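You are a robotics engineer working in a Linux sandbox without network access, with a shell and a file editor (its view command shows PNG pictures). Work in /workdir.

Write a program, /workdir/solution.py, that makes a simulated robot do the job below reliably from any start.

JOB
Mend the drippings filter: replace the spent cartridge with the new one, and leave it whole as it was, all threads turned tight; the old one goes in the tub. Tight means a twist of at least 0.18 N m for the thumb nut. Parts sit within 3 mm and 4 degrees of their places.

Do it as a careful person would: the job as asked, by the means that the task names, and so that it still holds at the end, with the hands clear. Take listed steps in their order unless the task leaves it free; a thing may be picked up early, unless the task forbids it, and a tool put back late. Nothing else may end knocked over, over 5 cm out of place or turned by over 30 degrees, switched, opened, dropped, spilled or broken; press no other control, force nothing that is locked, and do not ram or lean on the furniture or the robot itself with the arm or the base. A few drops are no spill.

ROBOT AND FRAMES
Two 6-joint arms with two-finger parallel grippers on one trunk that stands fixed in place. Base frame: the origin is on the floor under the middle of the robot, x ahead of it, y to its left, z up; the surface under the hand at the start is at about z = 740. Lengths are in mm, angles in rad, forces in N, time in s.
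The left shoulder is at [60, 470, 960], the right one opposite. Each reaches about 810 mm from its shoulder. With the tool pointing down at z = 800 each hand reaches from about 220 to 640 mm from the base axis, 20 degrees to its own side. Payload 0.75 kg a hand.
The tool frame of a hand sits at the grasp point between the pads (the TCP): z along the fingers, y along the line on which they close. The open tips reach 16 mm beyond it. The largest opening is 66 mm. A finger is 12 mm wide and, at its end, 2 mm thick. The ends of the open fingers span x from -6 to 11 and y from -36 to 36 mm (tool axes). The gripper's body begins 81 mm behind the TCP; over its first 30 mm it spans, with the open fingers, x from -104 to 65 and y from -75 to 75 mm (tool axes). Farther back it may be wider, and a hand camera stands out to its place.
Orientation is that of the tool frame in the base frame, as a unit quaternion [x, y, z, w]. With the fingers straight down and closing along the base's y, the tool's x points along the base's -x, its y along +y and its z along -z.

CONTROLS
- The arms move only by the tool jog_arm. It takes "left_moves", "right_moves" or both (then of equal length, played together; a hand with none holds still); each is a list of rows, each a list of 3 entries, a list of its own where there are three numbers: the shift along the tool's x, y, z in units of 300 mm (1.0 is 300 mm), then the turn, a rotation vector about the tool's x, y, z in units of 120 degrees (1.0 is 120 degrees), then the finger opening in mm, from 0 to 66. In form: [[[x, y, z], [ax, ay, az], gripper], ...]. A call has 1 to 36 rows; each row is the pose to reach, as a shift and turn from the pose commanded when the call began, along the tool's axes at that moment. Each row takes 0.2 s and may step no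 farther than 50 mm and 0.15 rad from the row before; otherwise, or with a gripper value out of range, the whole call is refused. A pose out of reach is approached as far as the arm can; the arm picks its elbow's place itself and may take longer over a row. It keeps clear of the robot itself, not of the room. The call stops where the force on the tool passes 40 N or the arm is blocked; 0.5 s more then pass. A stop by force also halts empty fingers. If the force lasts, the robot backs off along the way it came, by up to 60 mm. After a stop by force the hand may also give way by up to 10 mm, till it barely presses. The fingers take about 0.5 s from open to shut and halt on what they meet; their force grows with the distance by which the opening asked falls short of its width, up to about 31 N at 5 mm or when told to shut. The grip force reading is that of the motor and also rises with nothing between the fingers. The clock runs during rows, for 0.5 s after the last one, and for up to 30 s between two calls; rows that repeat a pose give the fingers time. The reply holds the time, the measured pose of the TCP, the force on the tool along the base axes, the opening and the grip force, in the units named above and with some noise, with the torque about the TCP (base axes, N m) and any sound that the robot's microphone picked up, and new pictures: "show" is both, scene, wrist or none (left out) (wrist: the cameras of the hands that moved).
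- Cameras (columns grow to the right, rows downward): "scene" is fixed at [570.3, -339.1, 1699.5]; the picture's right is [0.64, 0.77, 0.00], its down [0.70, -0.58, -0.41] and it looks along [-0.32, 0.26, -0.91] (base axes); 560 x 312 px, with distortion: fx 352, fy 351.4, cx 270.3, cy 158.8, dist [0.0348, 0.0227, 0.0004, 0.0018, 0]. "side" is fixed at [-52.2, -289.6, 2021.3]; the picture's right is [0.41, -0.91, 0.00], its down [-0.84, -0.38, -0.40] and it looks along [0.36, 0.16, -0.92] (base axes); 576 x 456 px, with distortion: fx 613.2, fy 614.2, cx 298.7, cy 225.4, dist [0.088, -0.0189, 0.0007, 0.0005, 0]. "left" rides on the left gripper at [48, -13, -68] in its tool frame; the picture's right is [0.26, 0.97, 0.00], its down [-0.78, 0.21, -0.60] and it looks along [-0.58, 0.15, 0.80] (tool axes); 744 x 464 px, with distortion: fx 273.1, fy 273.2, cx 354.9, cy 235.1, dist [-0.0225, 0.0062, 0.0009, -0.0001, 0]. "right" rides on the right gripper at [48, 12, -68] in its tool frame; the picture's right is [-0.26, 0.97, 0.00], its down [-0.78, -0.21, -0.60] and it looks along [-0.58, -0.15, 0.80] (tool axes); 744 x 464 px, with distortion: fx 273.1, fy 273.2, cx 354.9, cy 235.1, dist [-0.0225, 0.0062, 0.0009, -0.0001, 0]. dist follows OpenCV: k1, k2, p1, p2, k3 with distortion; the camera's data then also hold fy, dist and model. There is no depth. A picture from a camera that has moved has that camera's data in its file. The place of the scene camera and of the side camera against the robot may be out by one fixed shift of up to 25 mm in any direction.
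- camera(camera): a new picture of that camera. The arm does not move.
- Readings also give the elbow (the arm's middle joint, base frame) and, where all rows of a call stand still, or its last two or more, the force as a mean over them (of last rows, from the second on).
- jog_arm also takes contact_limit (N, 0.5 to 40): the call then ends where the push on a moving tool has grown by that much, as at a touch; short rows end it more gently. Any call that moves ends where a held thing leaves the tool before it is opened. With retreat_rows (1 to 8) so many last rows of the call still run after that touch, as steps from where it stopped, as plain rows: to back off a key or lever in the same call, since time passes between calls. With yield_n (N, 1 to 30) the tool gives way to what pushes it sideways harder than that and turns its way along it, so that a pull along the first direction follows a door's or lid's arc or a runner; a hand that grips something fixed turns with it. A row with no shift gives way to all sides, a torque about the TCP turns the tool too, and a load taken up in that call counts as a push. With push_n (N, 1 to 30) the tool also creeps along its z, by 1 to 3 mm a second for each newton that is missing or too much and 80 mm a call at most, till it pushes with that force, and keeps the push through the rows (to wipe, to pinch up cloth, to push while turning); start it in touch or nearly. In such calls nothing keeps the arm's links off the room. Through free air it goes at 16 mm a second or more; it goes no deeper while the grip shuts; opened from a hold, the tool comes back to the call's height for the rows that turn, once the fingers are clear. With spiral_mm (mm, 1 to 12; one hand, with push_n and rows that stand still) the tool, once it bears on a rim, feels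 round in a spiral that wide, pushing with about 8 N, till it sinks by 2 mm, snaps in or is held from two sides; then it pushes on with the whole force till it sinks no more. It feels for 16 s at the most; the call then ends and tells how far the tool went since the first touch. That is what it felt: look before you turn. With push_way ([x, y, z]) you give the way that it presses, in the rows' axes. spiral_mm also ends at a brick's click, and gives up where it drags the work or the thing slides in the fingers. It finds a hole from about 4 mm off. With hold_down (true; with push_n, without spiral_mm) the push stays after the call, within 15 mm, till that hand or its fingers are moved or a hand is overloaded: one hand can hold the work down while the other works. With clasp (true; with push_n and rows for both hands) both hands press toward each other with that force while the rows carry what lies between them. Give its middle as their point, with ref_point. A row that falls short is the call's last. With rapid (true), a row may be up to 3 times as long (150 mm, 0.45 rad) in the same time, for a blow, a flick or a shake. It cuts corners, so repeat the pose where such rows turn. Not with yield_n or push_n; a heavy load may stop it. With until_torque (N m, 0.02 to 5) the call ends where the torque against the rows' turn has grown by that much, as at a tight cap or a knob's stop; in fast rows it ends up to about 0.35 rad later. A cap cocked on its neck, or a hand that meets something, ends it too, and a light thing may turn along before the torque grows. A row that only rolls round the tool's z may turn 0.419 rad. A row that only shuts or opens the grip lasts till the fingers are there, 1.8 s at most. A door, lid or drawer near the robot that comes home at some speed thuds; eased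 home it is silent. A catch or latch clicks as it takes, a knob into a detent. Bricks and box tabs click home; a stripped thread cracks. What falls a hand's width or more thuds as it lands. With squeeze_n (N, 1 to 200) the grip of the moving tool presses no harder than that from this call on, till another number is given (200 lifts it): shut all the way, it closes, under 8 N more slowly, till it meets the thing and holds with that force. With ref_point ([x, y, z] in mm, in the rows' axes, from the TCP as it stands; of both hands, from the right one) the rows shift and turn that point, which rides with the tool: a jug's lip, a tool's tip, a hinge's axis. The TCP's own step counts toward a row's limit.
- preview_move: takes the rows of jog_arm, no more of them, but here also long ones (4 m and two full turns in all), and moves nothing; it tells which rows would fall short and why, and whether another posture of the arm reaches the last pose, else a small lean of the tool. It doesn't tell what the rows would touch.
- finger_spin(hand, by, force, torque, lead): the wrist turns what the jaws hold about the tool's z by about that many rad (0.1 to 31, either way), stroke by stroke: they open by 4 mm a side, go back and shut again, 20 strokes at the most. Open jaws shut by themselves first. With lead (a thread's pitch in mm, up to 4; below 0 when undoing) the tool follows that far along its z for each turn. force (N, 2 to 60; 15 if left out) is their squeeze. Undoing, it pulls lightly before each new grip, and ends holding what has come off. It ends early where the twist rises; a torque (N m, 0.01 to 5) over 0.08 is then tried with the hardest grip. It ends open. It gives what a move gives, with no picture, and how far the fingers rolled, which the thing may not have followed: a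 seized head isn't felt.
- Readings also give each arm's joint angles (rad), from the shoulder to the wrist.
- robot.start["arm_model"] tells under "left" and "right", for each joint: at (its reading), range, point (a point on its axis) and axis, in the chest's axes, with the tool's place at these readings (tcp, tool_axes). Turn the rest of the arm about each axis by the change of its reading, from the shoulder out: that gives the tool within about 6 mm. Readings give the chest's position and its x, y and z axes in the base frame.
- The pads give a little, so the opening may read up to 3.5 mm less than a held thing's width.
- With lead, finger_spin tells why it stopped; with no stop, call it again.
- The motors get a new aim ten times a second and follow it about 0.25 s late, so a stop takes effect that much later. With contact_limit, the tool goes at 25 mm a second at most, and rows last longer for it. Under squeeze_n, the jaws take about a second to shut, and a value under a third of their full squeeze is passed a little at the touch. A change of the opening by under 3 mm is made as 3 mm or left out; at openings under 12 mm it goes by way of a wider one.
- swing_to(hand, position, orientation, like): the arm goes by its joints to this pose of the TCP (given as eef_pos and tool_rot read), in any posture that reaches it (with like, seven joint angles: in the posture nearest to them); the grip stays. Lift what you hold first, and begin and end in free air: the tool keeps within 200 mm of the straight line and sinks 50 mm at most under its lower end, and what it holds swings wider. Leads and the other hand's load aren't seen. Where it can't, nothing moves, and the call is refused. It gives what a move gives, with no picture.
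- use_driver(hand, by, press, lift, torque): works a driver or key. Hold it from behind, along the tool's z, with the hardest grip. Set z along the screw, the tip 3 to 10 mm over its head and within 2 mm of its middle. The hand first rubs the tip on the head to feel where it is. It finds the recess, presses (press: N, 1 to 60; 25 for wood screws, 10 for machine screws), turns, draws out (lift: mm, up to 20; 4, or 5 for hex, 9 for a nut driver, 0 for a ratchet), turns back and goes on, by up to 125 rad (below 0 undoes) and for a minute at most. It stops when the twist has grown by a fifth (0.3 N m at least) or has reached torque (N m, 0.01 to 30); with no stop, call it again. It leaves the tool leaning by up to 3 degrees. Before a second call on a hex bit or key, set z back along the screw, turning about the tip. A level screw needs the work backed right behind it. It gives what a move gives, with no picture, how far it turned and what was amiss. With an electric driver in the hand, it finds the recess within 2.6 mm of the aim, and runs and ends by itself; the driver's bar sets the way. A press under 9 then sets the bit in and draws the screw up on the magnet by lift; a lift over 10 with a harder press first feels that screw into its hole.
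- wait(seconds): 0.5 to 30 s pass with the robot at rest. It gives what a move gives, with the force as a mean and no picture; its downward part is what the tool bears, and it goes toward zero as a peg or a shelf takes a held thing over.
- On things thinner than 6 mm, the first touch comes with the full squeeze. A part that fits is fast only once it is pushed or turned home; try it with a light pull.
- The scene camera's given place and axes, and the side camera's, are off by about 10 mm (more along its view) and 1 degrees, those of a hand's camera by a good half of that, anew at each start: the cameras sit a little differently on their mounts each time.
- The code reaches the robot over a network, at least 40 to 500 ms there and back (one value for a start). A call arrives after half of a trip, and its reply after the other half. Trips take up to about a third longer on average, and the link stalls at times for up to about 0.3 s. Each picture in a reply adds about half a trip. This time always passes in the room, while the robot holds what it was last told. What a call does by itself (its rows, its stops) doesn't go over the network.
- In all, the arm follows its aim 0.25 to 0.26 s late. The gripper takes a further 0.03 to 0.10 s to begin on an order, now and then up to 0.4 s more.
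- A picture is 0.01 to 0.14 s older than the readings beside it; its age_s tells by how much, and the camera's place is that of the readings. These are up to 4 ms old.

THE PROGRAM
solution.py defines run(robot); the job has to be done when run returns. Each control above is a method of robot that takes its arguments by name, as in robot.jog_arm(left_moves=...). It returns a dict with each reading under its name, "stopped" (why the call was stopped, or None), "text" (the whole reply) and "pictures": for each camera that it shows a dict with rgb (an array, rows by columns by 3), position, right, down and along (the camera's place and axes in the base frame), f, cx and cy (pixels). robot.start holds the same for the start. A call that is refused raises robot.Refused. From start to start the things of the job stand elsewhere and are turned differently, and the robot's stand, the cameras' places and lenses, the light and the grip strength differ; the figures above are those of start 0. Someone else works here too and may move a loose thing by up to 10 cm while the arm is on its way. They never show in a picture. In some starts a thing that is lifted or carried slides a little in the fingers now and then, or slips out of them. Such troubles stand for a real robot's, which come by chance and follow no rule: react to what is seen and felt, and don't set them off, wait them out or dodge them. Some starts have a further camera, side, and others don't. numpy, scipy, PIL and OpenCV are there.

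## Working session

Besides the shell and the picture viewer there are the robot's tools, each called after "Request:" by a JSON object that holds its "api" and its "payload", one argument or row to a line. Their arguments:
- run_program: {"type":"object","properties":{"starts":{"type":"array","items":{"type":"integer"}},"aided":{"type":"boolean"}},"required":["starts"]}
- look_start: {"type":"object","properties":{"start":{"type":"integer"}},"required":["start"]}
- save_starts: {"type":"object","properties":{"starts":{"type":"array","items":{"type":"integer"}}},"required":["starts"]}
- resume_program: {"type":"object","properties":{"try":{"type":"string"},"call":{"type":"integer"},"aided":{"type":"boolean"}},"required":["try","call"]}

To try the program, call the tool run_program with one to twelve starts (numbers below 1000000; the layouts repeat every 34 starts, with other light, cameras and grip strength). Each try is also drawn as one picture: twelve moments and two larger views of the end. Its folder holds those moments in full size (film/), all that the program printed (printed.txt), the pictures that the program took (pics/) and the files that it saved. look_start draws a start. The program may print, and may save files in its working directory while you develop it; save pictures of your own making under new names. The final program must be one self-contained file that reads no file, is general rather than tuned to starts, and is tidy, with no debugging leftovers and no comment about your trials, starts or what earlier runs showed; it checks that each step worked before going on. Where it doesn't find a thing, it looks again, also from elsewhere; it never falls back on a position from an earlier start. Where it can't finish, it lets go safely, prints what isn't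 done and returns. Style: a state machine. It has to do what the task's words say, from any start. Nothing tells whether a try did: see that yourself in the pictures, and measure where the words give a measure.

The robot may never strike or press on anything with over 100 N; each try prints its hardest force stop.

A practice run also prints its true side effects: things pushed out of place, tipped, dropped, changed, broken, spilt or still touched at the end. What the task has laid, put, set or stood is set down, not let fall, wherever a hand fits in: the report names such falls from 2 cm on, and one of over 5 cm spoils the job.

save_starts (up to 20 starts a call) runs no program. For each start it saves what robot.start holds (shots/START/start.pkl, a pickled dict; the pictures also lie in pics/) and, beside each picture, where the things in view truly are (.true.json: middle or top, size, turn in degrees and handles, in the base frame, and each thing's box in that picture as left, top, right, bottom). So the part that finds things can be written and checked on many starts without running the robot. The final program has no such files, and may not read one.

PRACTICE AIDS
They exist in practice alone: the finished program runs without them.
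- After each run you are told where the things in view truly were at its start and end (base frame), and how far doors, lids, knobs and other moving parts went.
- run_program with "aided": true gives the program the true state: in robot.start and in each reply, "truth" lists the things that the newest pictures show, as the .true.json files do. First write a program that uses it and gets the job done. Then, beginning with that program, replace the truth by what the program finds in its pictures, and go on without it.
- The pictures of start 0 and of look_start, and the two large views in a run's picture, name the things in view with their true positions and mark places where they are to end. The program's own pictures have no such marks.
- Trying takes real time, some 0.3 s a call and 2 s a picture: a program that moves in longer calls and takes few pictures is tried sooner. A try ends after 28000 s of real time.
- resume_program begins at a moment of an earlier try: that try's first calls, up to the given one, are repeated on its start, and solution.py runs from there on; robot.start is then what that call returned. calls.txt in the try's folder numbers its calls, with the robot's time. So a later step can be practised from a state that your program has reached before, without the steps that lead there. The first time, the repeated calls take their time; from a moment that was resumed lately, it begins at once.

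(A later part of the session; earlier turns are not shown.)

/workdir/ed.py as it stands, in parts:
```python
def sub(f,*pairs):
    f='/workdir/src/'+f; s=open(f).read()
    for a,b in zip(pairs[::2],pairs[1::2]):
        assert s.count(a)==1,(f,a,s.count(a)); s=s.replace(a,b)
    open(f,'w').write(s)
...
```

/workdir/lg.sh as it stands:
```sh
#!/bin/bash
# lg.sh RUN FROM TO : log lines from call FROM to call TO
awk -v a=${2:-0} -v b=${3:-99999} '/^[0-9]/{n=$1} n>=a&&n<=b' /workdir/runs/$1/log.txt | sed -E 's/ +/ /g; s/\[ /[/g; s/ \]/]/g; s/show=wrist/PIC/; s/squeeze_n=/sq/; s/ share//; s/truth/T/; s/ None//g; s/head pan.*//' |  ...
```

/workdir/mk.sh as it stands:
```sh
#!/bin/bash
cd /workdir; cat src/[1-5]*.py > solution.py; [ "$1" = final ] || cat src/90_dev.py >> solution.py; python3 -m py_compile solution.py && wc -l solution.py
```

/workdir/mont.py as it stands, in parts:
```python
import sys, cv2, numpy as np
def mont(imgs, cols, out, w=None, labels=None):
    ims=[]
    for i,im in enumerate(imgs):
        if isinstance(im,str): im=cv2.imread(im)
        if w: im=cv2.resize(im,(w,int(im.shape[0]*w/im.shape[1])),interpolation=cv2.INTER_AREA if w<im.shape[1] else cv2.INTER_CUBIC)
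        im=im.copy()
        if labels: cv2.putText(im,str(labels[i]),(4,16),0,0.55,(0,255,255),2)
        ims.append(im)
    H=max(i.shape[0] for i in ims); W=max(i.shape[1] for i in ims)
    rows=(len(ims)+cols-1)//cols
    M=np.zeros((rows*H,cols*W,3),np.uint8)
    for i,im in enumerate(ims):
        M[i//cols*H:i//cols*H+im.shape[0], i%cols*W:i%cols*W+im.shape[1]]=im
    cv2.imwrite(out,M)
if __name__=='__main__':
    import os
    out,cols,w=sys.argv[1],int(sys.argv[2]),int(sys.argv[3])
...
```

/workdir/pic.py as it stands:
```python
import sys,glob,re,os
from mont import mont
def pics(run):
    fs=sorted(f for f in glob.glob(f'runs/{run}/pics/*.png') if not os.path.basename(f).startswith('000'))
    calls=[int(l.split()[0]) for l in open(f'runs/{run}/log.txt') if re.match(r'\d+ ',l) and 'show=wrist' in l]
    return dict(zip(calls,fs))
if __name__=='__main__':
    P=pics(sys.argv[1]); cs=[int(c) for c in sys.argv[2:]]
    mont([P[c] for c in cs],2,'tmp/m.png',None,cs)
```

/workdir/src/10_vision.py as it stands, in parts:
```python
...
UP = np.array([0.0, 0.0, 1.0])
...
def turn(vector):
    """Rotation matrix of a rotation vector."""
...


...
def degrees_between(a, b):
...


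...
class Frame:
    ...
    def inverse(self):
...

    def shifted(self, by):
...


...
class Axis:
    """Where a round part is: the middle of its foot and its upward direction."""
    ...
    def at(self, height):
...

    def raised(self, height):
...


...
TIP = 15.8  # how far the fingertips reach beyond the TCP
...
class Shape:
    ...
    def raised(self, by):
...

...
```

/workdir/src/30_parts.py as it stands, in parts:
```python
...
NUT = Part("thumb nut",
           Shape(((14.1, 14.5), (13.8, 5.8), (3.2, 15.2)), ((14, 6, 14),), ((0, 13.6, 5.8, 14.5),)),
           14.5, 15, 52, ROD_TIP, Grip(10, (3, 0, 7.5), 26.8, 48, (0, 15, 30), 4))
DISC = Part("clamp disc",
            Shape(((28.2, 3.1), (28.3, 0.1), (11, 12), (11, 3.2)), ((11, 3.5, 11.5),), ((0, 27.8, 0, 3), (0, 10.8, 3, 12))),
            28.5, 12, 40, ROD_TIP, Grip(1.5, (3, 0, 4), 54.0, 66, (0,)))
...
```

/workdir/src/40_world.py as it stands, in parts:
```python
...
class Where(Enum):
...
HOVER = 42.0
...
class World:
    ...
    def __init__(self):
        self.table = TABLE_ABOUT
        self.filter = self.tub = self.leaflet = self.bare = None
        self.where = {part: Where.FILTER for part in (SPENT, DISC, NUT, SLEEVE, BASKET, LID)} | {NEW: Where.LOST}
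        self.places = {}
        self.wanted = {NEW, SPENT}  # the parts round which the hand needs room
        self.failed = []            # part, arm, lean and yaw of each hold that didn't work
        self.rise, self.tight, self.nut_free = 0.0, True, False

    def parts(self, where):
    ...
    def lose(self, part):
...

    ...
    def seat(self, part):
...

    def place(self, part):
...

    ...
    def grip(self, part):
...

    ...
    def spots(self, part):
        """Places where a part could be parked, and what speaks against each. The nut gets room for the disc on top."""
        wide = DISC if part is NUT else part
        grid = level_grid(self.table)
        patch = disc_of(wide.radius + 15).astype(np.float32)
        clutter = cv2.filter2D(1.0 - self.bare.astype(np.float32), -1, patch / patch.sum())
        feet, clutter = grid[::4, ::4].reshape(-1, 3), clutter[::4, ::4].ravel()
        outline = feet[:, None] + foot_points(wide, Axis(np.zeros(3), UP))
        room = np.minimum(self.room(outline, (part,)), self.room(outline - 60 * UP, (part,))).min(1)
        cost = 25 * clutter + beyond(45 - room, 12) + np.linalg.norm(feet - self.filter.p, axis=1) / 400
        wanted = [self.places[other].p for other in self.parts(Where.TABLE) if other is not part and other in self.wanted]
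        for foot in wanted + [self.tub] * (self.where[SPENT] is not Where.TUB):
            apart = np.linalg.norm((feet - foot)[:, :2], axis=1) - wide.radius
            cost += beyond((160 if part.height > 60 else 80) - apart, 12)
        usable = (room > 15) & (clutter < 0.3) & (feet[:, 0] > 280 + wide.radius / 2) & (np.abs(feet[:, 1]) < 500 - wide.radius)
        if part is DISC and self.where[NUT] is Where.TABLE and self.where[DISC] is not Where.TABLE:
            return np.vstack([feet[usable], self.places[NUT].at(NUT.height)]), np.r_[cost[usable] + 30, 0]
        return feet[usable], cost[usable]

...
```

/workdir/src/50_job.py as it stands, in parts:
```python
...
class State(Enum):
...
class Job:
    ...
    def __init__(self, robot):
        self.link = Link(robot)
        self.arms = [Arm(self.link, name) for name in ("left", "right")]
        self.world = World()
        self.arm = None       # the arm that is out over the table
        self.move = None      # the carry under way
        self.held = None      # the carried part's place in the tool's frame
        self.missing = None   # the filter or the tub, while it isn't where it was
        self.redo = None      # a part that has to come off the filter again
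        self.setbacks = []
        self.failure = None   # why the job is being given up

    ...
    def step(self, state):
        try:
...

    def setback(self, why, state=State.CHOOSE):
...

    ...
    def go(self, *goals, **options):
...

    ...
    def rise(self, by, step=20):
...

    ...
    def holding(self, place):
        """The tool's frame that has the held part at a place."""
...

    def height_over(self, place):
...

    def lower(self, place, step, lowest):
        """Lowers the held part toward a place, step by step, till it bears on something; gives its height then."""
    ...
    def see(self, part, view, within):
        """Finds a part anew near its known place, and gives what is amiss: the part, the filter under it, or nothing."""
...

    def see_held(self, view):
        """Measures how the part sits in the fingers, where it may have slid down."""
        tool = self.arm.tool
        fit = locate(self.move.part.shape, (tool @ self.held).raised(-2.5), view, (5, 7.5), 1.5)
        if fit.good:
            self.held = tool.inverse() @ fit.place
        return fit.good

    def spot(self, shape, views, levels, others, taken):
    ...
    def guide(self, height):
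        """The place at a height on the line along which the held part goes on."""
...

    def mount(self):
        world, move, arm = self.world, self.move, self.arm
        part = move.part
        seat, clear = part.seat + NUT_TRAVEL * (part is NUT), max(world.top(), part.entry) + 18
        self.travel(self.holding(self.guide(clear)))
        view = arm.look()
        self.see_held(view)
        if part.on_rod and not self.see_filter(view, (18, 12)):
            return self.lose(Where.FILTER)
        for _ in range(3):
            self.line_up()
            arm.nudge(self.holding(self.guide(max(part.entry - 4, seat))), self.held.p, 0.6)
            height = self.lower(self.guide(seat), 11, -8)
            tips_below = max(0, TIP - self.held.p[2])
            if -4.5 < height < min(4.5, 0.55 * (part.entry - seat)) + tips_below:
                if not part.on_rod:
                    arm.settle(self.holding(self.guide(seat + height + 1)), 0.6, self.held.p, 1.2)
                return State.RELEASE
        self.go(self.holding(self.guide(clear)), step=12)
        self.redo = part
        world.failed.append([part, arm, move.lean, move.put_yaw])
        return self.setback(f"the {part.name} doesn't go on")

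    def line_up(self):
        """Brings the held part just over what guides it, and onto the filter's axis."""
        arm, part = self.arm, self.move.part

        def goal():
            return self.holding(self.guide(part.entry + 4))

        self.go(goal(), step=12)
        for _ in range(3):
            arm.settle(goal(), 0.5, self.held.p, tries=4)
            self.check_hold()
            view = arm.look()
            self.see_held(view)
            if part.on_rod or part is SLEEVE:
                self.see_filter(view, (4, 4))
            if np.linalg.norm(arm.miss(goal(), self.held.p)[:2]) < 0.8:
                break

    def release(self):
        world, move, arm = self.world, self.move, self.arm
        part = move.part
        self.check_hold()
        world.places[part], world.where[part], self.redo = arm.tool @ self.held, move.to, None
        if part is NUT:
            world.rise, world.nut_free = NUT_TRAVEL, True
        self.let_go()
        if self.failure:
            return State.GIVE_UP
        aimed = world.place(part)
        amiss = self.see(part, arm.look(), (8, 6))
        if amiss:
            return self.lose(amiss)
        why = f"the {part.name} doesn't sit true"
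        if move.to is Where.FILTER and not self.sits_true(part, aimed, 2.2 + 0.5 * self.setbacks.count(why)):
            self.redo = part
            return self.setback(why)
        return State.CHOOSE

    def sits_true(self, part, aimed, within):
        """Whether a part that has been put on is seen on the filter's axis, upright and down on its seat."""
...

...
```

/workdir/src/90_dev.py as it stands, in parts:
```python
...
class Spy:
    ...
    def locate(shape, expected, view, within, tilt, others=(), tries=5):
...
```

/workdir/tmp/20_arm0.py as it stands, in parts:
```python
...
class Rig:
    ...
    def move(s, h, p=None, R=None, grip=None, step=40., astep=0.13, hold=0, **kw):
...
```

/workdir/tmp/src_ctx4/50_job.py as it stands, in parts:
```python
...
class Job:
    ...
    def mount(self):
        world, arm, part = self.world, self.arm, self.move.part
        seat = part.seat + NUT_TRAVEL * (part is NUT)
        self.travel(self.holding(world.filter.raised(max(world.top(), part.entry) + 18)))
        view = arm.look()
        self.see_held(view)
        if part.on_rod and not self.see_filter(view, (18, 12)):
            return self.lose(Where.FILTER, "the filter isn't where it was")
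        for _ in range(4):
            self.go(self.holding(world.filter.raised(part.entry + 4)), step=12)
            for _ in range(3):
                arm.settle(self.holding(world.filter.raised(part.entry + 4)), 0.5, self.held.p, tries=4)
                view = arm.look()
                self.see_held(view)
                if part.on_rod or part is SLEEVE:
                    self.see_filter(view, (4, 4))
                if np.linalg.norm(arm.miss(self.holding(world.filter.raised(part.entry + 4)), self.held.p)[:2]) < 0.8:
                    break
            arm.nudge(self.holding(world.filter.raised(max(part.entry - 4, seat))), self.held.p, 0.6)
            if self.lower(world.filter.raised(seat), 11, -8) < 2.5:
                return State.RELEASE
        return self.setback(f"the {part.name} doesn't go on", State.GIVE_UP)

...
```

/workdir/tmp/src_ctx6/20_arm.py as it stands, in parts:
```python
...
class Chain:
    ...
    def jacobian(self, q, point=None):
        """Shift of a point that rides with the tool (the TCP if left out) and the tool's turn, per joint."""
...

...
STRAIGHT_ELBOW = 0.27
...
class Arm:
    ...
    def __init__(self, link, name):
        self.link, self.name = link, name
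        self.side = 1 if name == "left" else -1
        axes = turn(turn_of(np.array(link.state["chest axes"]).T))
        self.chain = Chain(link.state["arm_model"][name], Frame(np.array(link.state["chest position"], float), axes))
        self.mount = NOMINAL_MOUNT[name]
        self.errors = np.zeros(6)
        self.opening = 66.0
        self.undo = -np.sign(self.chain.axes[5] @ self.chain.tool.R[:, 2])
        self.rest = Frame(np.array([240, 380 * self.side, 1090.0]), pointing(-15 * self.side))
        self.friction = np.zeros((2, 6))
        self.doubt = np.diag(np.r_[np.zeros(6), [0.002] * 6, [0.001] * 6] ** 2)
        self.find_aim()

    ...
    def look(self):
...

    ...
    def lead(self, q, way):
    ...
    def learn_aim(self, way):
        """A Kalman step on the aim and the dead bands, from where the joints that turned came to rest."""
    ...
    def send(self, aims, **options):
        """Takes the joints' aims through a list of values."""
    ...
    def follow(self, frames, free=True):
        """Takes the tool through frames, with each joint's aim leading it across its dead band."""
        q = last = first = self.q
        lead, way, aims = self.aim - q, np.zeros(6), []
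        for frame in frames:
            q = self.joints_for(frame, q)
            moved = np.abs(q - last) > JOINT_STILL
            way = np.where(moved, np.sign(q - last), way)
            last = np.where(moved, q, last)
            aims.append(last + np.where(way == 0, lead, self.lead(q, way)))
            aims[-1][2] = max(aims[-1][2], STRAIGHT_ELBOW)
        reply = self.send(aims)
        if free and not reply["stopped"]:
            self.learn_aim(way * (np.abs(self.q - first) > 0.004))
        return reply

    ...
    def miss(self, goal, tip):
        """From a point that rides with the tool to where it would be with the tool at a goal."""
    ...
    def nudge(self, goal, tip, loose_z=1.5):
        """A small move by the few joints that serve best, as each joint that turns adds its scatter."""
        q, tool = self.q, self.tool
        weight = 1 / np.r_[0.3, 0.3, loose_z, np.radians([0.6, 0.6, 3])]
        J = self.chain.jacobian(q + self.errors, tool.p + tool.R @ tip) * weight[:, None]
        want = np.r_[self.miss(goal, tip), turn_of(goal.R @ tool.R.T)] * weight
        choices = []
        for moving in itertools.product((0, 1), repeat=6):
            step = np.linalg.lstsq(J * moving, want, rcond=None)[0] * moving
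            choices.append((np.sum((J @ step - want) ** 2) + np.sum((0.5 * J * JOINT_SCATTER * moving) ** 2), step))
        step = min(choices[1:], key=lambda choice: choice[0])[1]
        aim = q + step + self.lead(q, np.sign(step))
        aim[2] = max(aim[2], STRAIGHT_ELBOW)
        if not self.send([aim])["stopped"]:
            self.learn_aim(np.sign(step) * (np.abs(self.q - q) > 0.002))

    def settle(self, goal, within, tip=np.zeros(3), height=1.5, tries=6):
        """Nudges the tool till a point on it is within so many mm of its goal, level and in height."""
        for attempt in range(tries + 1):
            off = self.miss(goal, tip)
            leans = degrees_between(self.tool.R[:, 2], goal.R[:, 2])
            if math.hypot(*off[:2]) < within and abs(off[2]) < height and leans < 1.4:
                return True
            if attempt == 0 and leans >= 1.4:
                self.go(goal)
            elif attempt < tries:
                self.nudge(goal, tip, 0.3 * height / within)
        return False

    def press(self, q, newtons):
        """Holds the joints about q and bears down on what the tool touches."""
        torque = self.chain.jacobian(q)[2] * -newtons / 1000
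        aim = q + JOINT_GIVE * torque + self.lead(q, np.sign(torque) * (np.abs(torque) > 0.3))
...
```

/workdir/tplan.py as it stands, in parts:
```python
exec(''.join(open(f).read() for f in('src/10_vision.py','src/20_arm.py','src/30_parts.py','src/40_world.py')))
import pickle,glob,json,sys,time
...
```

```bash
cd /workdir; rm -rf tmp/src_ctx7; cp -r src tmp/src_ctx7; cat ed.py; cat rs.sh; cat x3.py; cat > tmp/e1.py <<'E'
from ed import *
sub('src/20_arm.py',
'''        self.friction = np.zeros((2, 6))
''','''        self.friction = np.zeros((2, 6))
        self.owed = np.zeros(6)  # the last small turn of the joints that stuck
''',
'''        lead, way, aims = self.aim - q, np.zeros(6), []
''','''        lead, way, aims, self.owed = self.aim - q, np.zeros(6), [], np.zeros(6)
''',
'''        step = min(choices[1:], key=lambda choice: choice[0])[1]
        aim = q + step + self.lead(q, np.sign(step))
        aim[2] = max(aim[2], STRAIGHT_ELBOW)
        if not self.send([aim])["stopped"]:
            self.learn_aim(np.sign(step) * (np.abs(self.q - q) > 0.002))
''','''        step = min(choices[1:], key=lambda choice: choice[0])[1]
        step += self.owed * (step * self.owed > 0)
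        if not self.turn_joints(step)["stopped"]:
            turned = np.abs(self.q - q)
            self.owed = np.clip(step, -0.006, 0.006) * (turned < 0.3 * np.abs(step))
            self.learn_aim(np.sign(step) * (turned > 0.002))

    def turn_joints(self, step):
        q = self.q
        aim = q + step + self.lead(q, np.sign(step))
        aim[2] = max(aim[2], STRAIGHT_ELBOW)
        return self.send([aim])

    def arc(self, tip):
        """How a point that rides with the tool moves as the shoulder alone turns."""
        tool = self.tool
        return self.chain.jacobian(self.q + self.errors, tool.p + tool.R @ tip)[:3, 1]

    def dip(self, depth, tip):
        """Lowers a point on the tool by the shoulder alone, so that it doesn't scatter sideways."""
        self.turn_joints(np.eye(6)[1] * -depth / self.arc(tip)[2])
''')
sub('src/40_world.py',
'''        self.rise, self.tight, self.nut_free = 0.0, True, False
''','''        self.askew = False          # whether the carried part has tipped in the fingers
        self.rise, self.tight, self.nut_free = 0.0, True, False
''',
'''        if part is DISC and self.where[NUT] is Where.TABLE and self.where[DISC] is not Where.TABLE:
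''','''        if part is DISC and self.where[NUT] is Where.TABLE and self.where[DISC] is not Where.TABLE and not self.askew:
''')
sub('src/50_job.py',
'''        self.held = None
        self.rise(HOVER)
''','''        self.held, self.world.askew = None, False
        self.rise(HOVER)
''',
'''        for _ in range(3):
            self.line_up()
            arm.nudge(self.holding(self.guide(max(part.entry - 4, seat))), self.held.p, 0.6)
            height = self.lower(self.guide(seat), 11, -8)
            tips_below = max(0, TIP - self.held.p[2])
            if -4.5 < height < min(4.5, 0.55 * (part.entry - seat)) + tips_below:
                if not part.on_rod:
                    arm.settle(self.holding(self.guide(seat + height + 1)), 0.6, self.held.p, 1.2)
                return State.RELEASE
''','''        for _ in range(4):
            self.line_up()
            if self.put_on(seat):
                return State.RELEASE
            if world.askew:
                break
''',
'''        def goal():
            return self.holding(self.guide(part.entry + 4))
''','''        def goal():
            way = arm.arc(self.held.p) if part.on_rod else UP
            return self.holding(self.guide(part.entry)).shifted(4 * way / way[2])
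''',
'''            if np.linalg.norm(arm.miss(goal(), self.held.p)[:2]) < 0.8:
                break
''','''            if np.linalg.norm(arm.miss(goal(), self.held.p)[:2]) < 0.7:
                break

    def put_on(self, seat):
        """Lowers the held part as far as it goes; True if it went down to its seat."""
        arm, part = self.arm, self.move.part
        if part.on_rod:
            arm.dip(8, self.held.p)
        self.lower(self.guide(seat), 8, -8)
        self.world.askew = part.on_rod and not self.see_held(arm.look())
        height, tips_below = self.height_over(self.guide(seat)), max(0, TIP - self.held.p[2])
        seated = not self.world.askew and -4.5 < height < min(4.5, 0.55 * (part.entry - seat)) + tips_below
        if seated and not part.on_rod:
            arm.settle(self.holding(self.guide(seat + height + 1)), 0.6, self.held.p, 1.2)
        return seated
''',
'''        aimed = world.place(part)
        amiss = self.see(part, arm.look(), (8, 6))
        if amiss:
            return self.lose(amiss)
        why = f"the {part.name} doesn't sit true"
        if move.to is Where.FILTER and not self.sits_true(part, aimed, 2.2 + 0.5 * self.setbacks.count(why)):
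            self.redo = part
            return self.setback(why)
        return State.CHOOSE
''','''        aimed, why = world.place(part), f"the {part.name} doesn't sit true"
        for lift in (0, 20):
            if lift:
                self.rise(lift)
            amiss = self.see(part, arm.look(), (8, 6))
            if amiss:
                return self.lose(amiss)
            if move.to is not Where.FILTER or self.sits_true(part, aimed, 2.2 + 0.5 * self.setbacks.count(why)):
                return State.CHOOSE
        self.redo = part
        return self.setback(why)
''')
E
PYTHONPATH=. python3 tmp/e1.py && ./mk.sh; sed -n '/^def locate/,/^def /p' src/10_vision.py; grep -n "class Fit" -A22 src/10_vision.py
```

```text
def sub(f,*pairs):
    f='/workdir/src/'+f; s=open(f).read()
    for a,b in zip(pairs[::2],pairs[1::2]):
        assert s.count(a)==1,(f,a,s.count(a)); s=s.replace(a,b)
    open(f,'w').write(s)
def block(f,start,end,new):
    f='/workdir/src/'+f; s=open(f).read(); assert s.count(start)==1,(start,s.count(start)); i=s.index(start); j=s.index(end,i+1)
    open(f,'w').write(s[:i]+new+s[j:])
#!/bin/bash
# rs.sh RUN CALL [STATE] [experiment.py] : build a solution that resumes from a snapshot
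cd /workdir; ./mk.sh >/dev/null
python3 - "$@" <<'PY'
import sys,pickle,zlib,base64
run,call=sys.argv[1],int(sys.argv[2]); st=sys.argv[3] if len(sys.argv)>3 and sys.argv[3]!='-' else None
S=[s for s in pickle.load(open(f'/workdir/runs/{run}/snaps.pkl','rb')) if s[0]==call]; print([s[1] for s in S])
b=base64.b64encode(zlib.compress(pickle.dumps(S))).decode()
open('/workdir/solution.py','a').write(f"\nimport zlib,base64\nSNAPS={{'r':zlib.decompress(base64.b64decode('{b}'))}}\nRESUME=('r',{call},{st!r})\n"+(open(sys.argv[4]).read() if len(sys.argv)>4 else ''))
PY
def EXPERIMENT(J, g):
    object.__setattr__(NUT.grip, 'leans', (30,)); object.__setattr__(BY_THE_HUB, 'leans', (25,))
    s = State.CHOOSE
    while s not in (State.DONE, State.TIGHTEN): s = J.step(s)
def locate(shape, expected, view, within, tilt, others=(), tries=5):
    """Searches a view for a part that lies within so many mm (level, up) of the expected place."""
    within = np.broadcast_to(np.asarray(within, float), 2)
    pivot = expected.at(shape.edges[0][1])
    pixel = np.linalg.norm(pivot - view.frame.p) / view.focal[0]
    step = max(2.0 * pixel, within[0] / 16)
    level = np.arange(-math.floor(within[0] / step), math.floor(within[0] / step) + 1) * step
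    lifts = np.linspace(-within[1], within[1], 2 * min(round(within[1] / step / 1.5), 5) + 1) * (within[1] > step)
    u, v = across(expected.a)
    grid = np.array([a * u + b * v + c * expected.a for a in level for b in level for c in lifts
                     if math.hypot(a, b) <= within[0] + step / 2])
    points, tangents = shape.outline(expected, view, others)
    if len(points) < 8:
        return Fit(expected, 0.0, 0)
    pick = slice(None, None, max(1, len(points) // 140))
    _, normals = view.normals(points[pick], tangents[pick])
    pixels = view.project(points[pick] + grid[:, None])
    seen = view.shows(pixels)
    score = (view.edge_score(pixels, normals, round(0.6 * step / pixel, 1)) * seen).sum(1) / (seen.sum(1) + 0.3 * seen.shape[1])
    fits = []
    for _ in range(tries):
        best = score.argmax()
        if score[best] < 0:
            break
        guess = Axis(expected.p + grid[best], expected.a)
        fits.append(refine(shape, guess, [view], expected, np.r_[within[0], within[0], within[1]], tilt, others,
                           (max(5, 1.5 * step / pixel), 4, 3, 2, 1.5)))
        score[np.linalg.norm(grid - grid[best], axis=1) < 2.6 * step] = -1
    most = max([fit.count for fit in fits] + [1])
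    return max(fits, key=lambda fit: fit.share * min(1, fit.count / most / 0.7), default=Fit(expected, 0.0, 0))


def scan(shape, view, level, others=(), tries=5):
331:class Fit:
332-    place: Axis
333-    share: float
334-    count: int
335-
336-    @property
337-    def good(self):
338-        """Enough for a thing that is expected there."""
339-        return self.share > 0.33 and self.count >= 25
340-
341-    @property
342-    def sure(self):
343-        """Enough for a thing that might be anywhere."""
344-        return self.share > 0.45 and self.count >= 25
345-
346-
347-def refine(shape, place, views, expected, loose, tilt, others=(), reaches=(5, 3, 2, 1.5)):
348-    """Pulls a part's place onto the edges. It is expected within loose mm and tilt degrees of a place."""
349-    pivot = shape.edges[0][1]
350-    firm = np.r_[np.ones(3) / loose, np.ones(2) / math.radians(tilt)]
351-    for reach in reaches:
352-        u, v = across(place.a)
353-        middle = place.at(pivot)Traceback (most recent call last):
  File "/workdir/tmp/e1.py", line 2, in <module>
    sub('src/20_arm.py',
    ~~~^^^^^^^^^^^^^^^^^
    '''        self.friction = np.zeros((2, 6))
    ^^^^^^^^^^^^^^^^^^^^^^^^^^^^^^^^^^^^^^^^^^^
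    ...<31 lines>...
            self.turn_joints(np.eye(6)[1] * -depth / self.arc(tip)[2])
            ^^^^^^^^^^^^^^^^^^^^^^^^^^^^^^^^^^^^^^^^^^^^^^^^^^^^^^^^^^
    ''')
    ^^^^
  File "/workdir/ed.py", line 2, in sub
    f='/workdir/src/'+f; s=open(f).read()
                           ~~~~^^^
FileNotFoundError: [Errno 2] No such file or directory: '/workdir/src/src/20_arm.py'
```

```bash
cd /workdir; sed -i "s#sub('src/#sub('#" tmp/e1.py; PYTHONPATH=. python3 tmp/e1.py && ./mk.sh; python3 - <<'E'
import glob,re,collections,numpy as np
D=collections.defaultdict(list)
for f in glob.glob('runs/03[146]_*/log.txt'):
    for l in open(f):
        m=re.match(r'== (GRASP|MOUNT|SET_DOWN|RELEASE|APPROACH) (\w+ \w+)',l)
        if m: st,part=m[1],m[2]
        m=re.match(r'\s+fit (see_held|see) share (\S+)/(\d+)',l)
        if m and (m[1]=='see_held' or st=='RELEASE'): D[part,m[1]].append(float(m[2]))
for k,v in sorted(D.items()): print(k,len(v),np.sort(v)[:6],np.median(v))
E
```

```text
1926 solution.py
('clamp disc', 'see') 60 [0.23 0.33 0.39 0.45 0.46 0.46] 0.58
('clamp disc', 'see_held') 170 [0.44 0.49 0.49 0.49 0.5  0.5 ] 0.62
('filter lid', 'see') 59 [0.74 0.75 0.76 0.76 0.76 0.76] 0.79
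('filter lid', 'see_held') 156 [0.61 0.61 0.61 0.62 0.63 0.64] 0.74
('hopper sleeve', 'see') 59 [0.57 0.6  0.6  0.62 0.63 0.63] 0.75
('hopper sleeve', 'see_held') 189 [0.48 0.53 0.54 0.55 0.55 0.56] 0.73
('new cartridge', 'see') 31 [0.52 0.54 0.55 0.55 0.55 0.55] 0.61
('new cartridge', 'see_held') 112 [0.45 0.54 0.55 0.56 0.56 0.57] 0.69
('spent cartridge', 'see') 30 [0.52 0.54 0.56 0.57 0.57 0.61] 0.66
('spent cartridge', 'see_held') 60 [0.61 0.63 0.64 0.65 0.66 0.66] 0.74
('strainer basket', 'see') 62 [0.59 0.61 0.63 0.64 0.65 0.65] 0.755
('strainer basket', 'see_held') 157 [0.55 0.56 0.57 0.57 0.59 0.59] 0.73
('thumb nut', 'see') 57 [0.63 0.63 0.65 0.65 0.66 0.67] 0.75
('thumb nut', 'see_held') 156 [0.33 0.35 0.35 0.47 0.51 0.52] 0.71
```

```bash
cd /workdir; python3 - <<'E'
import glob,re
for f in sorted(glob.glob('runs/03[146]_*/log.txt')):
    n=0
    for l in open(f):
        m=re.match(r'== (GRASP|MOUNT|SET_DOWN|RELEASE|APPROACH|UNSCREW|TIGHTEN|SEARCH) (\w+ \w+)',l)
        if m: st,part=m[1],m[2]
        m=re.match(r'(\d+) ',l)
        if m: n=m[1]
        m=re.match(r'\s+fit (see_held|see|see_filter) share (\S+)/(\d+)',l)
        if m and float(m[2])<0.43: print(f[5:-8],n,st,part,re.sub(' +',' ',l.strip()))
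E
```

```text
031_start11 277 APPROACH thumb nut fit see share 0.14/86 [591.6 421.4 733.8] [-0. 0.1] moved [ 3.6 -17.6 -5.1] BAD
031_start19 275 APPROACH thumb nut fit see share 0.08/101 [ 485.7 -101.7 736.3] [0. 0.] moved [ -4.1 -15.6 -4.2] BAD
031_start22 423 APPROACH hopper sleeve fit see share 0.10/304 [501.3 391.4 750.3] [ 1.6 -1.1] moved [-17.9 -15.5 7.4] BAD
031_start24 210 RELEASE clamp disc fit see share 0.39/214 [ 459.7 -454.7 754.7] [0.5 0.3] moved [-0.1 0.8 2.8]
034_start23 477 APPROACH filter lid fit see share 0.04/190 [385.4 212. 731.1] [ 0. -0.3] moved [-7.4 -3.2 -9.5] BAD
034_start30 507 APPROACH strainer basket fit see share 0.04/343 [298.1 -61.4 749.8] [ 0.1 -0.4] moved [-14.5 -3.7 11.2] BAD
034_start32 308 MOUNT thumb nut fit see_held share 0.33/99 [428.4 59.9 894.5] [ 1.4 -0.8] moved [-0.3 -0.7 1.1]
034_start32 312 MOUNT thumb nut fit see_held share 0.35/99 [427.6 62.2 897.4] [ 1.7 -1.3] moved [-0.1 -0.1 2.5]
034_start32 315 MOUNT thumb nut fit see_held share 0.35/99 [427.9 61.5 897.3] [ 1.9 -1.1] moved [ 0.1 -0.2 2.3]
036_start28 437 APPROACH hopper sleeve fit see share 0.10/307 [295.9 209.7 754.3] [-0.3 -0.2] moved [-15.7 -8.5 12.9] BAD
036_start39 295 RELEASE clamp disc fit see share 0.23/190 [291.5 -70.7 865.6] [ 0.2 -0.2] moved [-3.3 0.1 -1.3] BAD
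036_start46 316 RELEASE clamp disc fit see share 0.33/199 [399.7 113.2 868.1] [ 0.3 -1.3] moved [-0.4 0.9 -0.6]
```

```bash
cd /workdir; ./lg.sh 036_start46 309 316 150; ./lg.sh 034_start32 300 320 150 | head -50;  python3 - <<'E'
from pic import *
import cv2
A=pics('036_start46');B=pics('034_start32');C=pics('031_start24')
ims=[cv2.imread(f)[40:340,180:560] for f in (A[310],A[316],B[300],B[308],C[210])]
mont(ims,3,'tmp/m.png',500,['46:310','46:316','32:300','32:308','24:210'])
E
```

```text
309 l 1 t 576.4 [402.7 111. 897.1] [2.9 4.9] F [4 -5 -5] Tz -0.03 roll 0.03 gap 51.7 
310 l 1 PIC t 577.4 [402.7 111. 897.4] [2.9 4.8] F [4 -6 -5] Tz 0.02 roll 0.03 gap 51.7 
 T clamp disc [399.0, 119.0, 902.0] -152.0 1
 fit see_held 0.60/252 [401.7 112.1 895.9] [0.7 0.8] moved [0.1 0. 2.4] 
 fit see_filter 0.73/287 [400.5 113.4 826.9] [1. -1.] moved [0.1 0.1 -0.] 
311 l 1 t 579.0 [402. 111.9 888.1] [2.2 5.6] F [-5 4 2] Tz -0.02 roll 0.04 gap 51.7 
312 l 3 t 580.4 [402.4 111. 887.] [2.7 6.1] F [-14 18 11] Tz -0.14 roll 0.07 gap 51.7 
== RELEASE clamp disc rise 6.2
313 l 1 t 581.4 [402.1 111.2 886.9] [2.6 6.2] F [3 -3 4] Tz -0.06 roll 0.07 gap 51.7 
314 l 2 sq200 t 583.2 [403.4 112.1 887.7] [2.8 6.2] F [3 -4 2] Tz 0.05 roll 0.08 gap 65.5 
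315 l 4 t 584.8 [403.1 110.9 930.2] [2.9 6.1] F [0 0 -7] Tz -0.07 roll 0.06 gap 65.5 
316 l 1 PIC t 585.7 [403.1 111.1 930.9] [2.8 6.] F [0 0 -6] Tz -0.03 roll 0.06 gap 65.5 
 T new cartridge [398.0, 119.0, 851.0] -168.0 0
 T clamp disc [398.0, 120.0, 874.0] -149.0 0
 fit see_filter 0.62/323 [400. 113.2 828.7] [0.2 -1.4] moved [-0.5 -0.2 1.8] 
 fit see 0.33/199 [399.7 113.2 868.1] [0.3 -1.3] moved [-0.4 0.9 -0.6] 
== CHOOSE rise 6.2
== APPROACH thumb nut left 0 w27 yaw 4 -46 FILTER [400. 112. 881.] rise 6.2
300 l 1 PIC t 623.8 [429.9 58.7 914.1] [-0.3 -0.5] F [-7 8 -4] Tz -0.02 roll -0.05 gap 26.8 
 T thumb nut [432.0, 55.0, 904.0] -6.0 2
 fit see_held 0.47/100 [427.5 61.4 897.3] [0.9 -0.9] moved [0. -0.1 2.5] 
 fit see_filter 0.65/221 [426.8 62.5 828.] [1.1 -0.9] moved [0.1 -0.1 0.1] 
301 l 1 t 625.6 [431.2 57.8 909.3] [-0.2 -0.5] F [0 0 8] Tz 0.03 roll -0.05 gap 26.8 
302 l 3 t 627.2 [433. 56.4 906.2] [0.2 -1.2] F [8 -11 17] Tz -0.07 roll -0.05 gap 26.8 
303 l 1 t 628.3 [429.6 59.2 913.2] [-0.6 -0.5] F [0 0 -6] Tz 0.02 roll -0.05 gap 26.6 
304 l 1 t 629.5 [430.8 58.1 913.8] [-0.3 -0.8] F [8 -10 2] Tz 0.0 roll -0.07 gap 26.6 
305 l 1 t 630.7 [429.5 59.8 913.8] [-0.7 -0.4] F [-6 7 -4] Tz -0.01 roll -0.07 gap 26.6 
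306 l 1 t 632.0 [430.6 58.6 914.6] [-0.4 -0.7] F [-4 5 -1] Tz -0.06 roll -0.04 gap 26.6 
307 l 1 t 633.1 [431.1 58. 912.8] [-0.3 -0.8] F [-7 9 0] Tz 0.04 roll -0.05 gap 26.6 
308 l 1 PIC t 634.3 [431.1 58. 912.6] [-0.3 -0.8] F [-6 9 0] Tz 0.03 roll -0.05 gap 26.6 
 T thumb nut [433.0, 54.0, 905.0] -3.0 21
 fit see_held 0.33/99 [428.4 59.9 894.5] [1.4 -0.8] moved [-0.3 -0.7 1.1] 
 fit see_filter 0.64/216 [426.9 62.5 828.2] [0.9 -0.5] moved [0.2 0.1 0.1] 
309 l 1 t 636.1 [431.5 58.8 914.5] [-0.1 -0.6] F [12 -14 -2] Tz 0.02 roll -0.05 gap 26.6 
310 l 1 t 637.2 [430.2 60.4 914.7] [-0.5 -0.2] F [-6 7 -4] Tz 0.01 roll -0.06 gap 26.6 
311 l 1 t 638.3 [430.6 60.2 915.1] [-0.3 -0.3] F [-2 2 -3] Tz 0.01 roll -0.06 gap 26.6 
312 l 1 PIC t 639.5 [430.5 60.1 915.4] [-0.3 -0.3] F [-2 0 -1] Tz -0.03 roll -0.06 gap 26.6 
 T thumb nut [433.0, 56.0, 907.0] -3.0 21
 fit see_held 0.35/99 [427.6 62.2 897.4] [1.7 -1.3] moved [-0.1 -0.1 2.5] 
 fit see_filter 0.65/223 [427. 62.5 828.4] [0.9 -0.9] moved [0. -0. 0.2] 
313 l 1 t 641.3 [431.9 58.4 915.] [0.1 -0.7] F [7 -9 1] Tz -0.03 roll -0.04 gap 26.6 
314 l 1 t 642.5 [430.6 59.6 915.3] [-0.3 -0.4] F [-7 7 -4] Tz 0.01 roll -0.05 gap 26.6 
315 l 1 PIC t 643.6 [430.7 59.6 915.5] [-0.3 -0.4] F [-4 4 -3] Tz 0.02 roll -0.05 gap 26.6 
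 T thumb nut [433.0, 55.0, 907.0] -3.0 21
 fit see_held 0.35/99 [427.9 61.5 897.3] [1.9 -1.1] moved [0.1 -0.2 2.3] 
 fit see_filter 0.62/225 [427. 62.3 828.5] [1.4 -0.9] moved [0. -0.2 0.] 
316 l 1 t 645.4 [432.1 58.4 908.4] [-0.3 -0.4] F [0 -1 4] Tz 0.05 roll -0.05 gap 26.6 
317 l 3 t 646.9 [430.2 58.7 902.8] [0.5 -1.1] F [13 -15 2] Tz 0.01 roll -0.05 gap 26.6 
== RELEASE thumb nut rise 6.2
318 l 1 t 648.1 [430. 58.8 902.8] [0.5 -1.1] F [-2 3 -2] Tz 0.05 roll -0.05 gap 26.6 
319 l 2 sq200 t 649.6 [430. 58.6 903.] [0.5 -1.2] F [3 -3 0] Tz 0.0 roll -0.05 gap 47.7 
320 l 4 t 651.6 [429.6 58.8 947.4] [0.7 -1.4] F [-2 0 -6] Tz -0.03 roll -0.05 gap 47.7 
```

View /workdir/tmp/m.png

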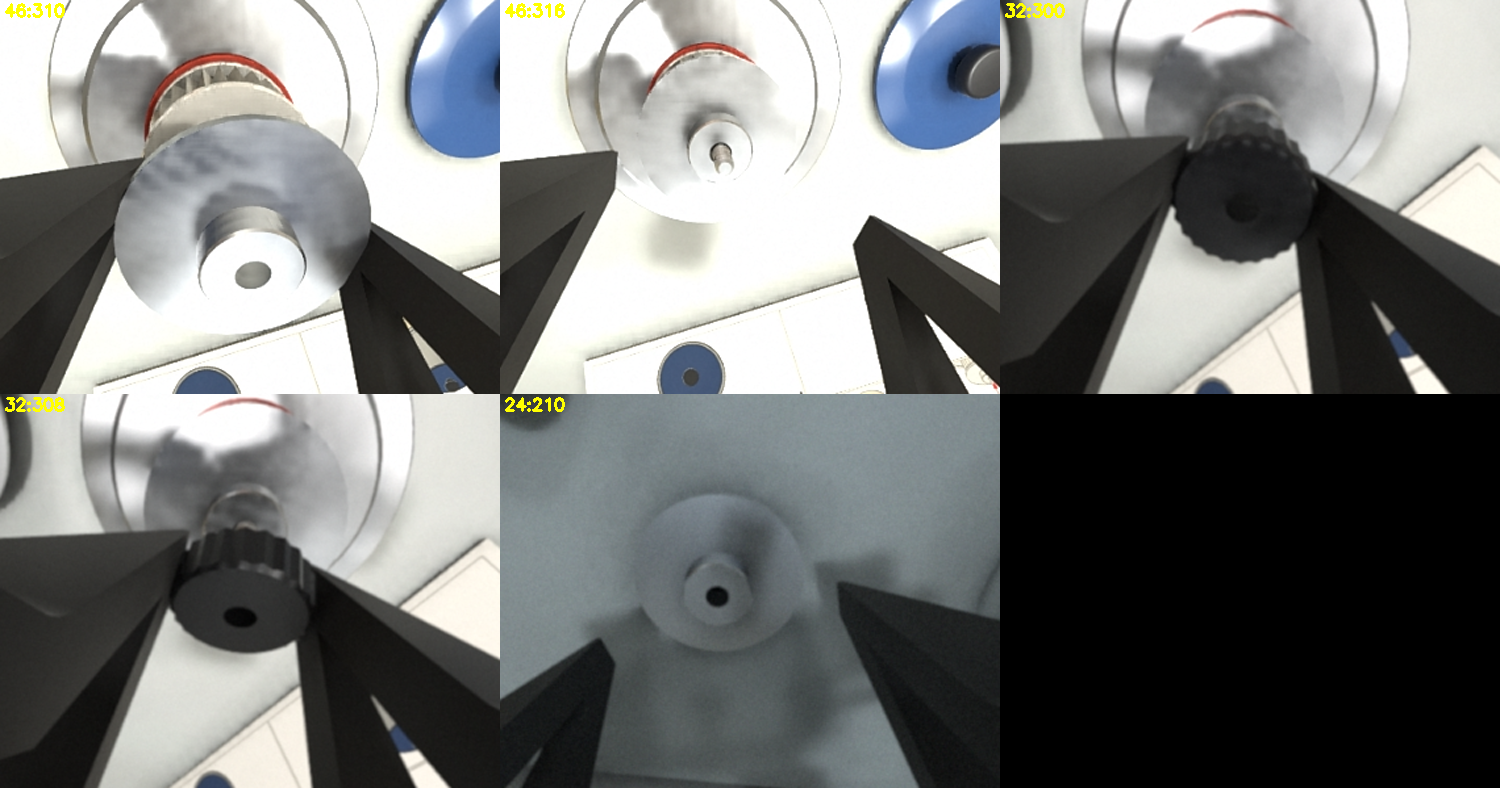

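```bash
cd /workdir; cat > tmp/e2.py <<'E'
from ed import *
sub('50_job.py',
'''    def see_held(self, view):
        """Measures how the part sits in the fingers, where it may have slid down."""
        tool = self.arm.tool
        fit = locate(self.move.part.shape, (tool @ self.held).raised(-2.5), view, (5, 7.5), 1.5)
        if fit.good:
            self.held = tool.inverse() @ fit.place
        return fit.good
''','''    def see_held(self, view, slid=-2.5):
        """Measures how the part sits in the fingers, where it may have slid."""
        tool = self.arm.tool
        fit = locate(self.move.part.shape, (tool @ self.held).raised(slid), view, (5, 7.5), 1.5)
        if fit.good:
            self.held = tool.inverse() @ fit.place

    def sees_tipped(self, view):
        """Whether the held part has turned about the line between the pads."""
        tool, band = self.arm.tool, self.move.grip.band
        place = tool @ self.held
        axes = turn(np.outer(np.radians([0, -20, 20, -45, 45]), tool.R[:, 1])) @ place.a
        fits = [locate(self.move.part.shape, Axis(place.at(band + 3) - band * a, a), view, (4, 6), 8, tries=3) for a in axes]
        best = max(fits, key=lambda fit: fit.share)
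        return best.good and degrees_between(best.place.a, place.a) > 9
''',
'''        self.world.askew = part.on_rod and not self.see_held(arm.look())
''','''        if part.on_rod:
            view = arm.look()
            self.world.askew = self.sees_tipped(view)
            if self.world.askew:
                return False
            self.see_held(view, 2.5)
''',
'''        seated = not self.world.askew and -4.5 < height''','''        seated = -4.5 < height''',
'''            amiss = self.see(part, arm.look(), (8, 6))
            if amiss:
                return self.lose(amiss)
            if move.to is not Where.FILTER or self.sits_true(part, aimed, 2.2 + 0.5 * self.setbacks.count(why)):
                return State.CHOOSE
        self.redo = part
''','''            amiss = self.see(part, arm.look(), (8, 6))
            if not amiss and (move.to is not Where.FILTER or self.sits_true(part, aimed, within)):
                return State.CHOOSE
        if amiss:
            return self.lose(amiss)
        self.redo = part
''',
'''        for lift in (0, 20):
''','''        within = 2.2 + 0.5 * self.setbacks.count(why)
        for lift in (0, 20):
''')
E
PYTHONPATH=. python3 tmp/e2.py; cat > x5.py <<'E'
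def EXPERIMENT(J, g):
    J.world.owed = None
    t = J.sees_tipped(J.arm.look()); print('tipped', t)
    J.world.askew = t
    J.go(J.holding(J.guide(82)), step=12); J.redo = J.move.part
    s = J.setback('x')
    while s not in (State.DONE, State.TIGHTEN): s = J.step(s)
E
./rs.sh 036_start39 291 - x5.py; sed -n 1,40p t22.py
```

```text
['RELEASE']
exec(''.join(open(f'src/{f}').read() for f in('10_vision.py','20_arm.py','30_parts.py','40_world.py')))
import pickle,re,sys
O=pickle.load(open(sys.argv[1]+'/prev.pkl','rb')); print(O[0][5][:400]); line={}
for y,z,lean,off,R,t in O:
    m=re.search(r'row 3: ([^;]*); short by ([\d.]+) mm and ([\d.]+)',t); s='  --  '
    if m:
        x=130+float(m.group(2)); s='%3.0f%s%s '%(x,'' if 'body' in m.group(1) else '?','*' if re.search(r'row [12]:',t) else '')
    line.setdefault((y,z,lean),[]).append(s)
for k,v in line.items(): print(k,*v)
D=[]
for y,z,lean,off,R,t in O:
    m=re.search(r'row 3: ([^;]*); short by ([\d.]+) mm and ([\d.]+)',t)
    if m and 'body' in m.group(1): D.append((y,z,R,130+float(m.group(2))))
H=hand_points(66); best=[]
def pred(Z0,slope):
    out=[]
    for y,z,R,x in D:
        P=H@R.T+[0,y,z]; out.append(np.max(-P[:,0]-slope*np.maximum(P[:,2]-Z0,0)))
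    return np.array(out)
X=np.array([d[3] for d in D])
for Z0 in range(740,960,10):
    for slope in (0.2,0.3,0.4,0.5,0.7,1,1.5,3):
        r=X-pred(Z0,slope); best.append((r.std(),Z0,slope,r.mean(),r.min(),r.max()))
for b in sorted(best)[:5]: print(np.round(b,1))
```

Request:
{"api": "resume_program", "payload": {
  "try": "036_start39",
  "call": 291,
  "aided": true
}}

```text
start 39: the program ran to its end; ended at 621 s after 67 calls; force stops 0; side effects: none; picture: runs/037_start39/film.png
truly, at the start (base frame, mm): drippings crock middle [305.0, -70.0, 816.0], turned -81.0 degrees; new cartridge middle [498.0, 73.0, 757.0], turned 81.0 degrees; hopper sleeve middle [305.0, -70.0, 875.0], turned -81.0 degrees; strainer basket middle [305.0, -70.0, 918.0], turned -81.0 degrees; filter lid middle [305.0, -70.0, 945.0], turned -81.0 degrees; scrap top [398.0, -280.0, 744.0], turned -114.0 degrees; tub middle [398.0, -280.0, 760.0], turned -114.0 degrees
truly, at the end (base frame, mm): drippings crock middle [305.0, -70.0, 816.0], turned -81.0 degrees; red seal disc middle [305.0, -71.0, 831.0], turned -81.0 degrees; new cartridge middle [306.0, -70.0, 851.0], turned 58.0 degrees; clamp disc middle [306.0, -70.0, 874.0], turned -72.0 degrees; hopper sleeve middle [318.0, 204.0, 795.0], turned -152.0 degrees; strainer basket middle [468.0, -103.0, 754.0], turned -143.0 degrees; filter lid middle [563.0, -379.0, 759.0], turned -130.0 degrees; thumb nut middle [305.0, -70.0, 893.0], turned 27.0 degrees; spent cartridge middle [400.0, -280.0, 761.0], turned -110.0 degrees; scrap top [400.0, -278.0, 744.0], turned -114.0 degrees; tub middle [400.0, -278.0, 760.0], turned -114.0 degrees; kit label middle [347.0, 650.0, 815.0], turned -90.0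 degrees; drippings filter leaflet middle [705.0, -48.0, 873.0], turned -92.0 degrees; label feeder middle [373.0, 650.0, 777.0], turned -90.0 degrees
tipped True
```

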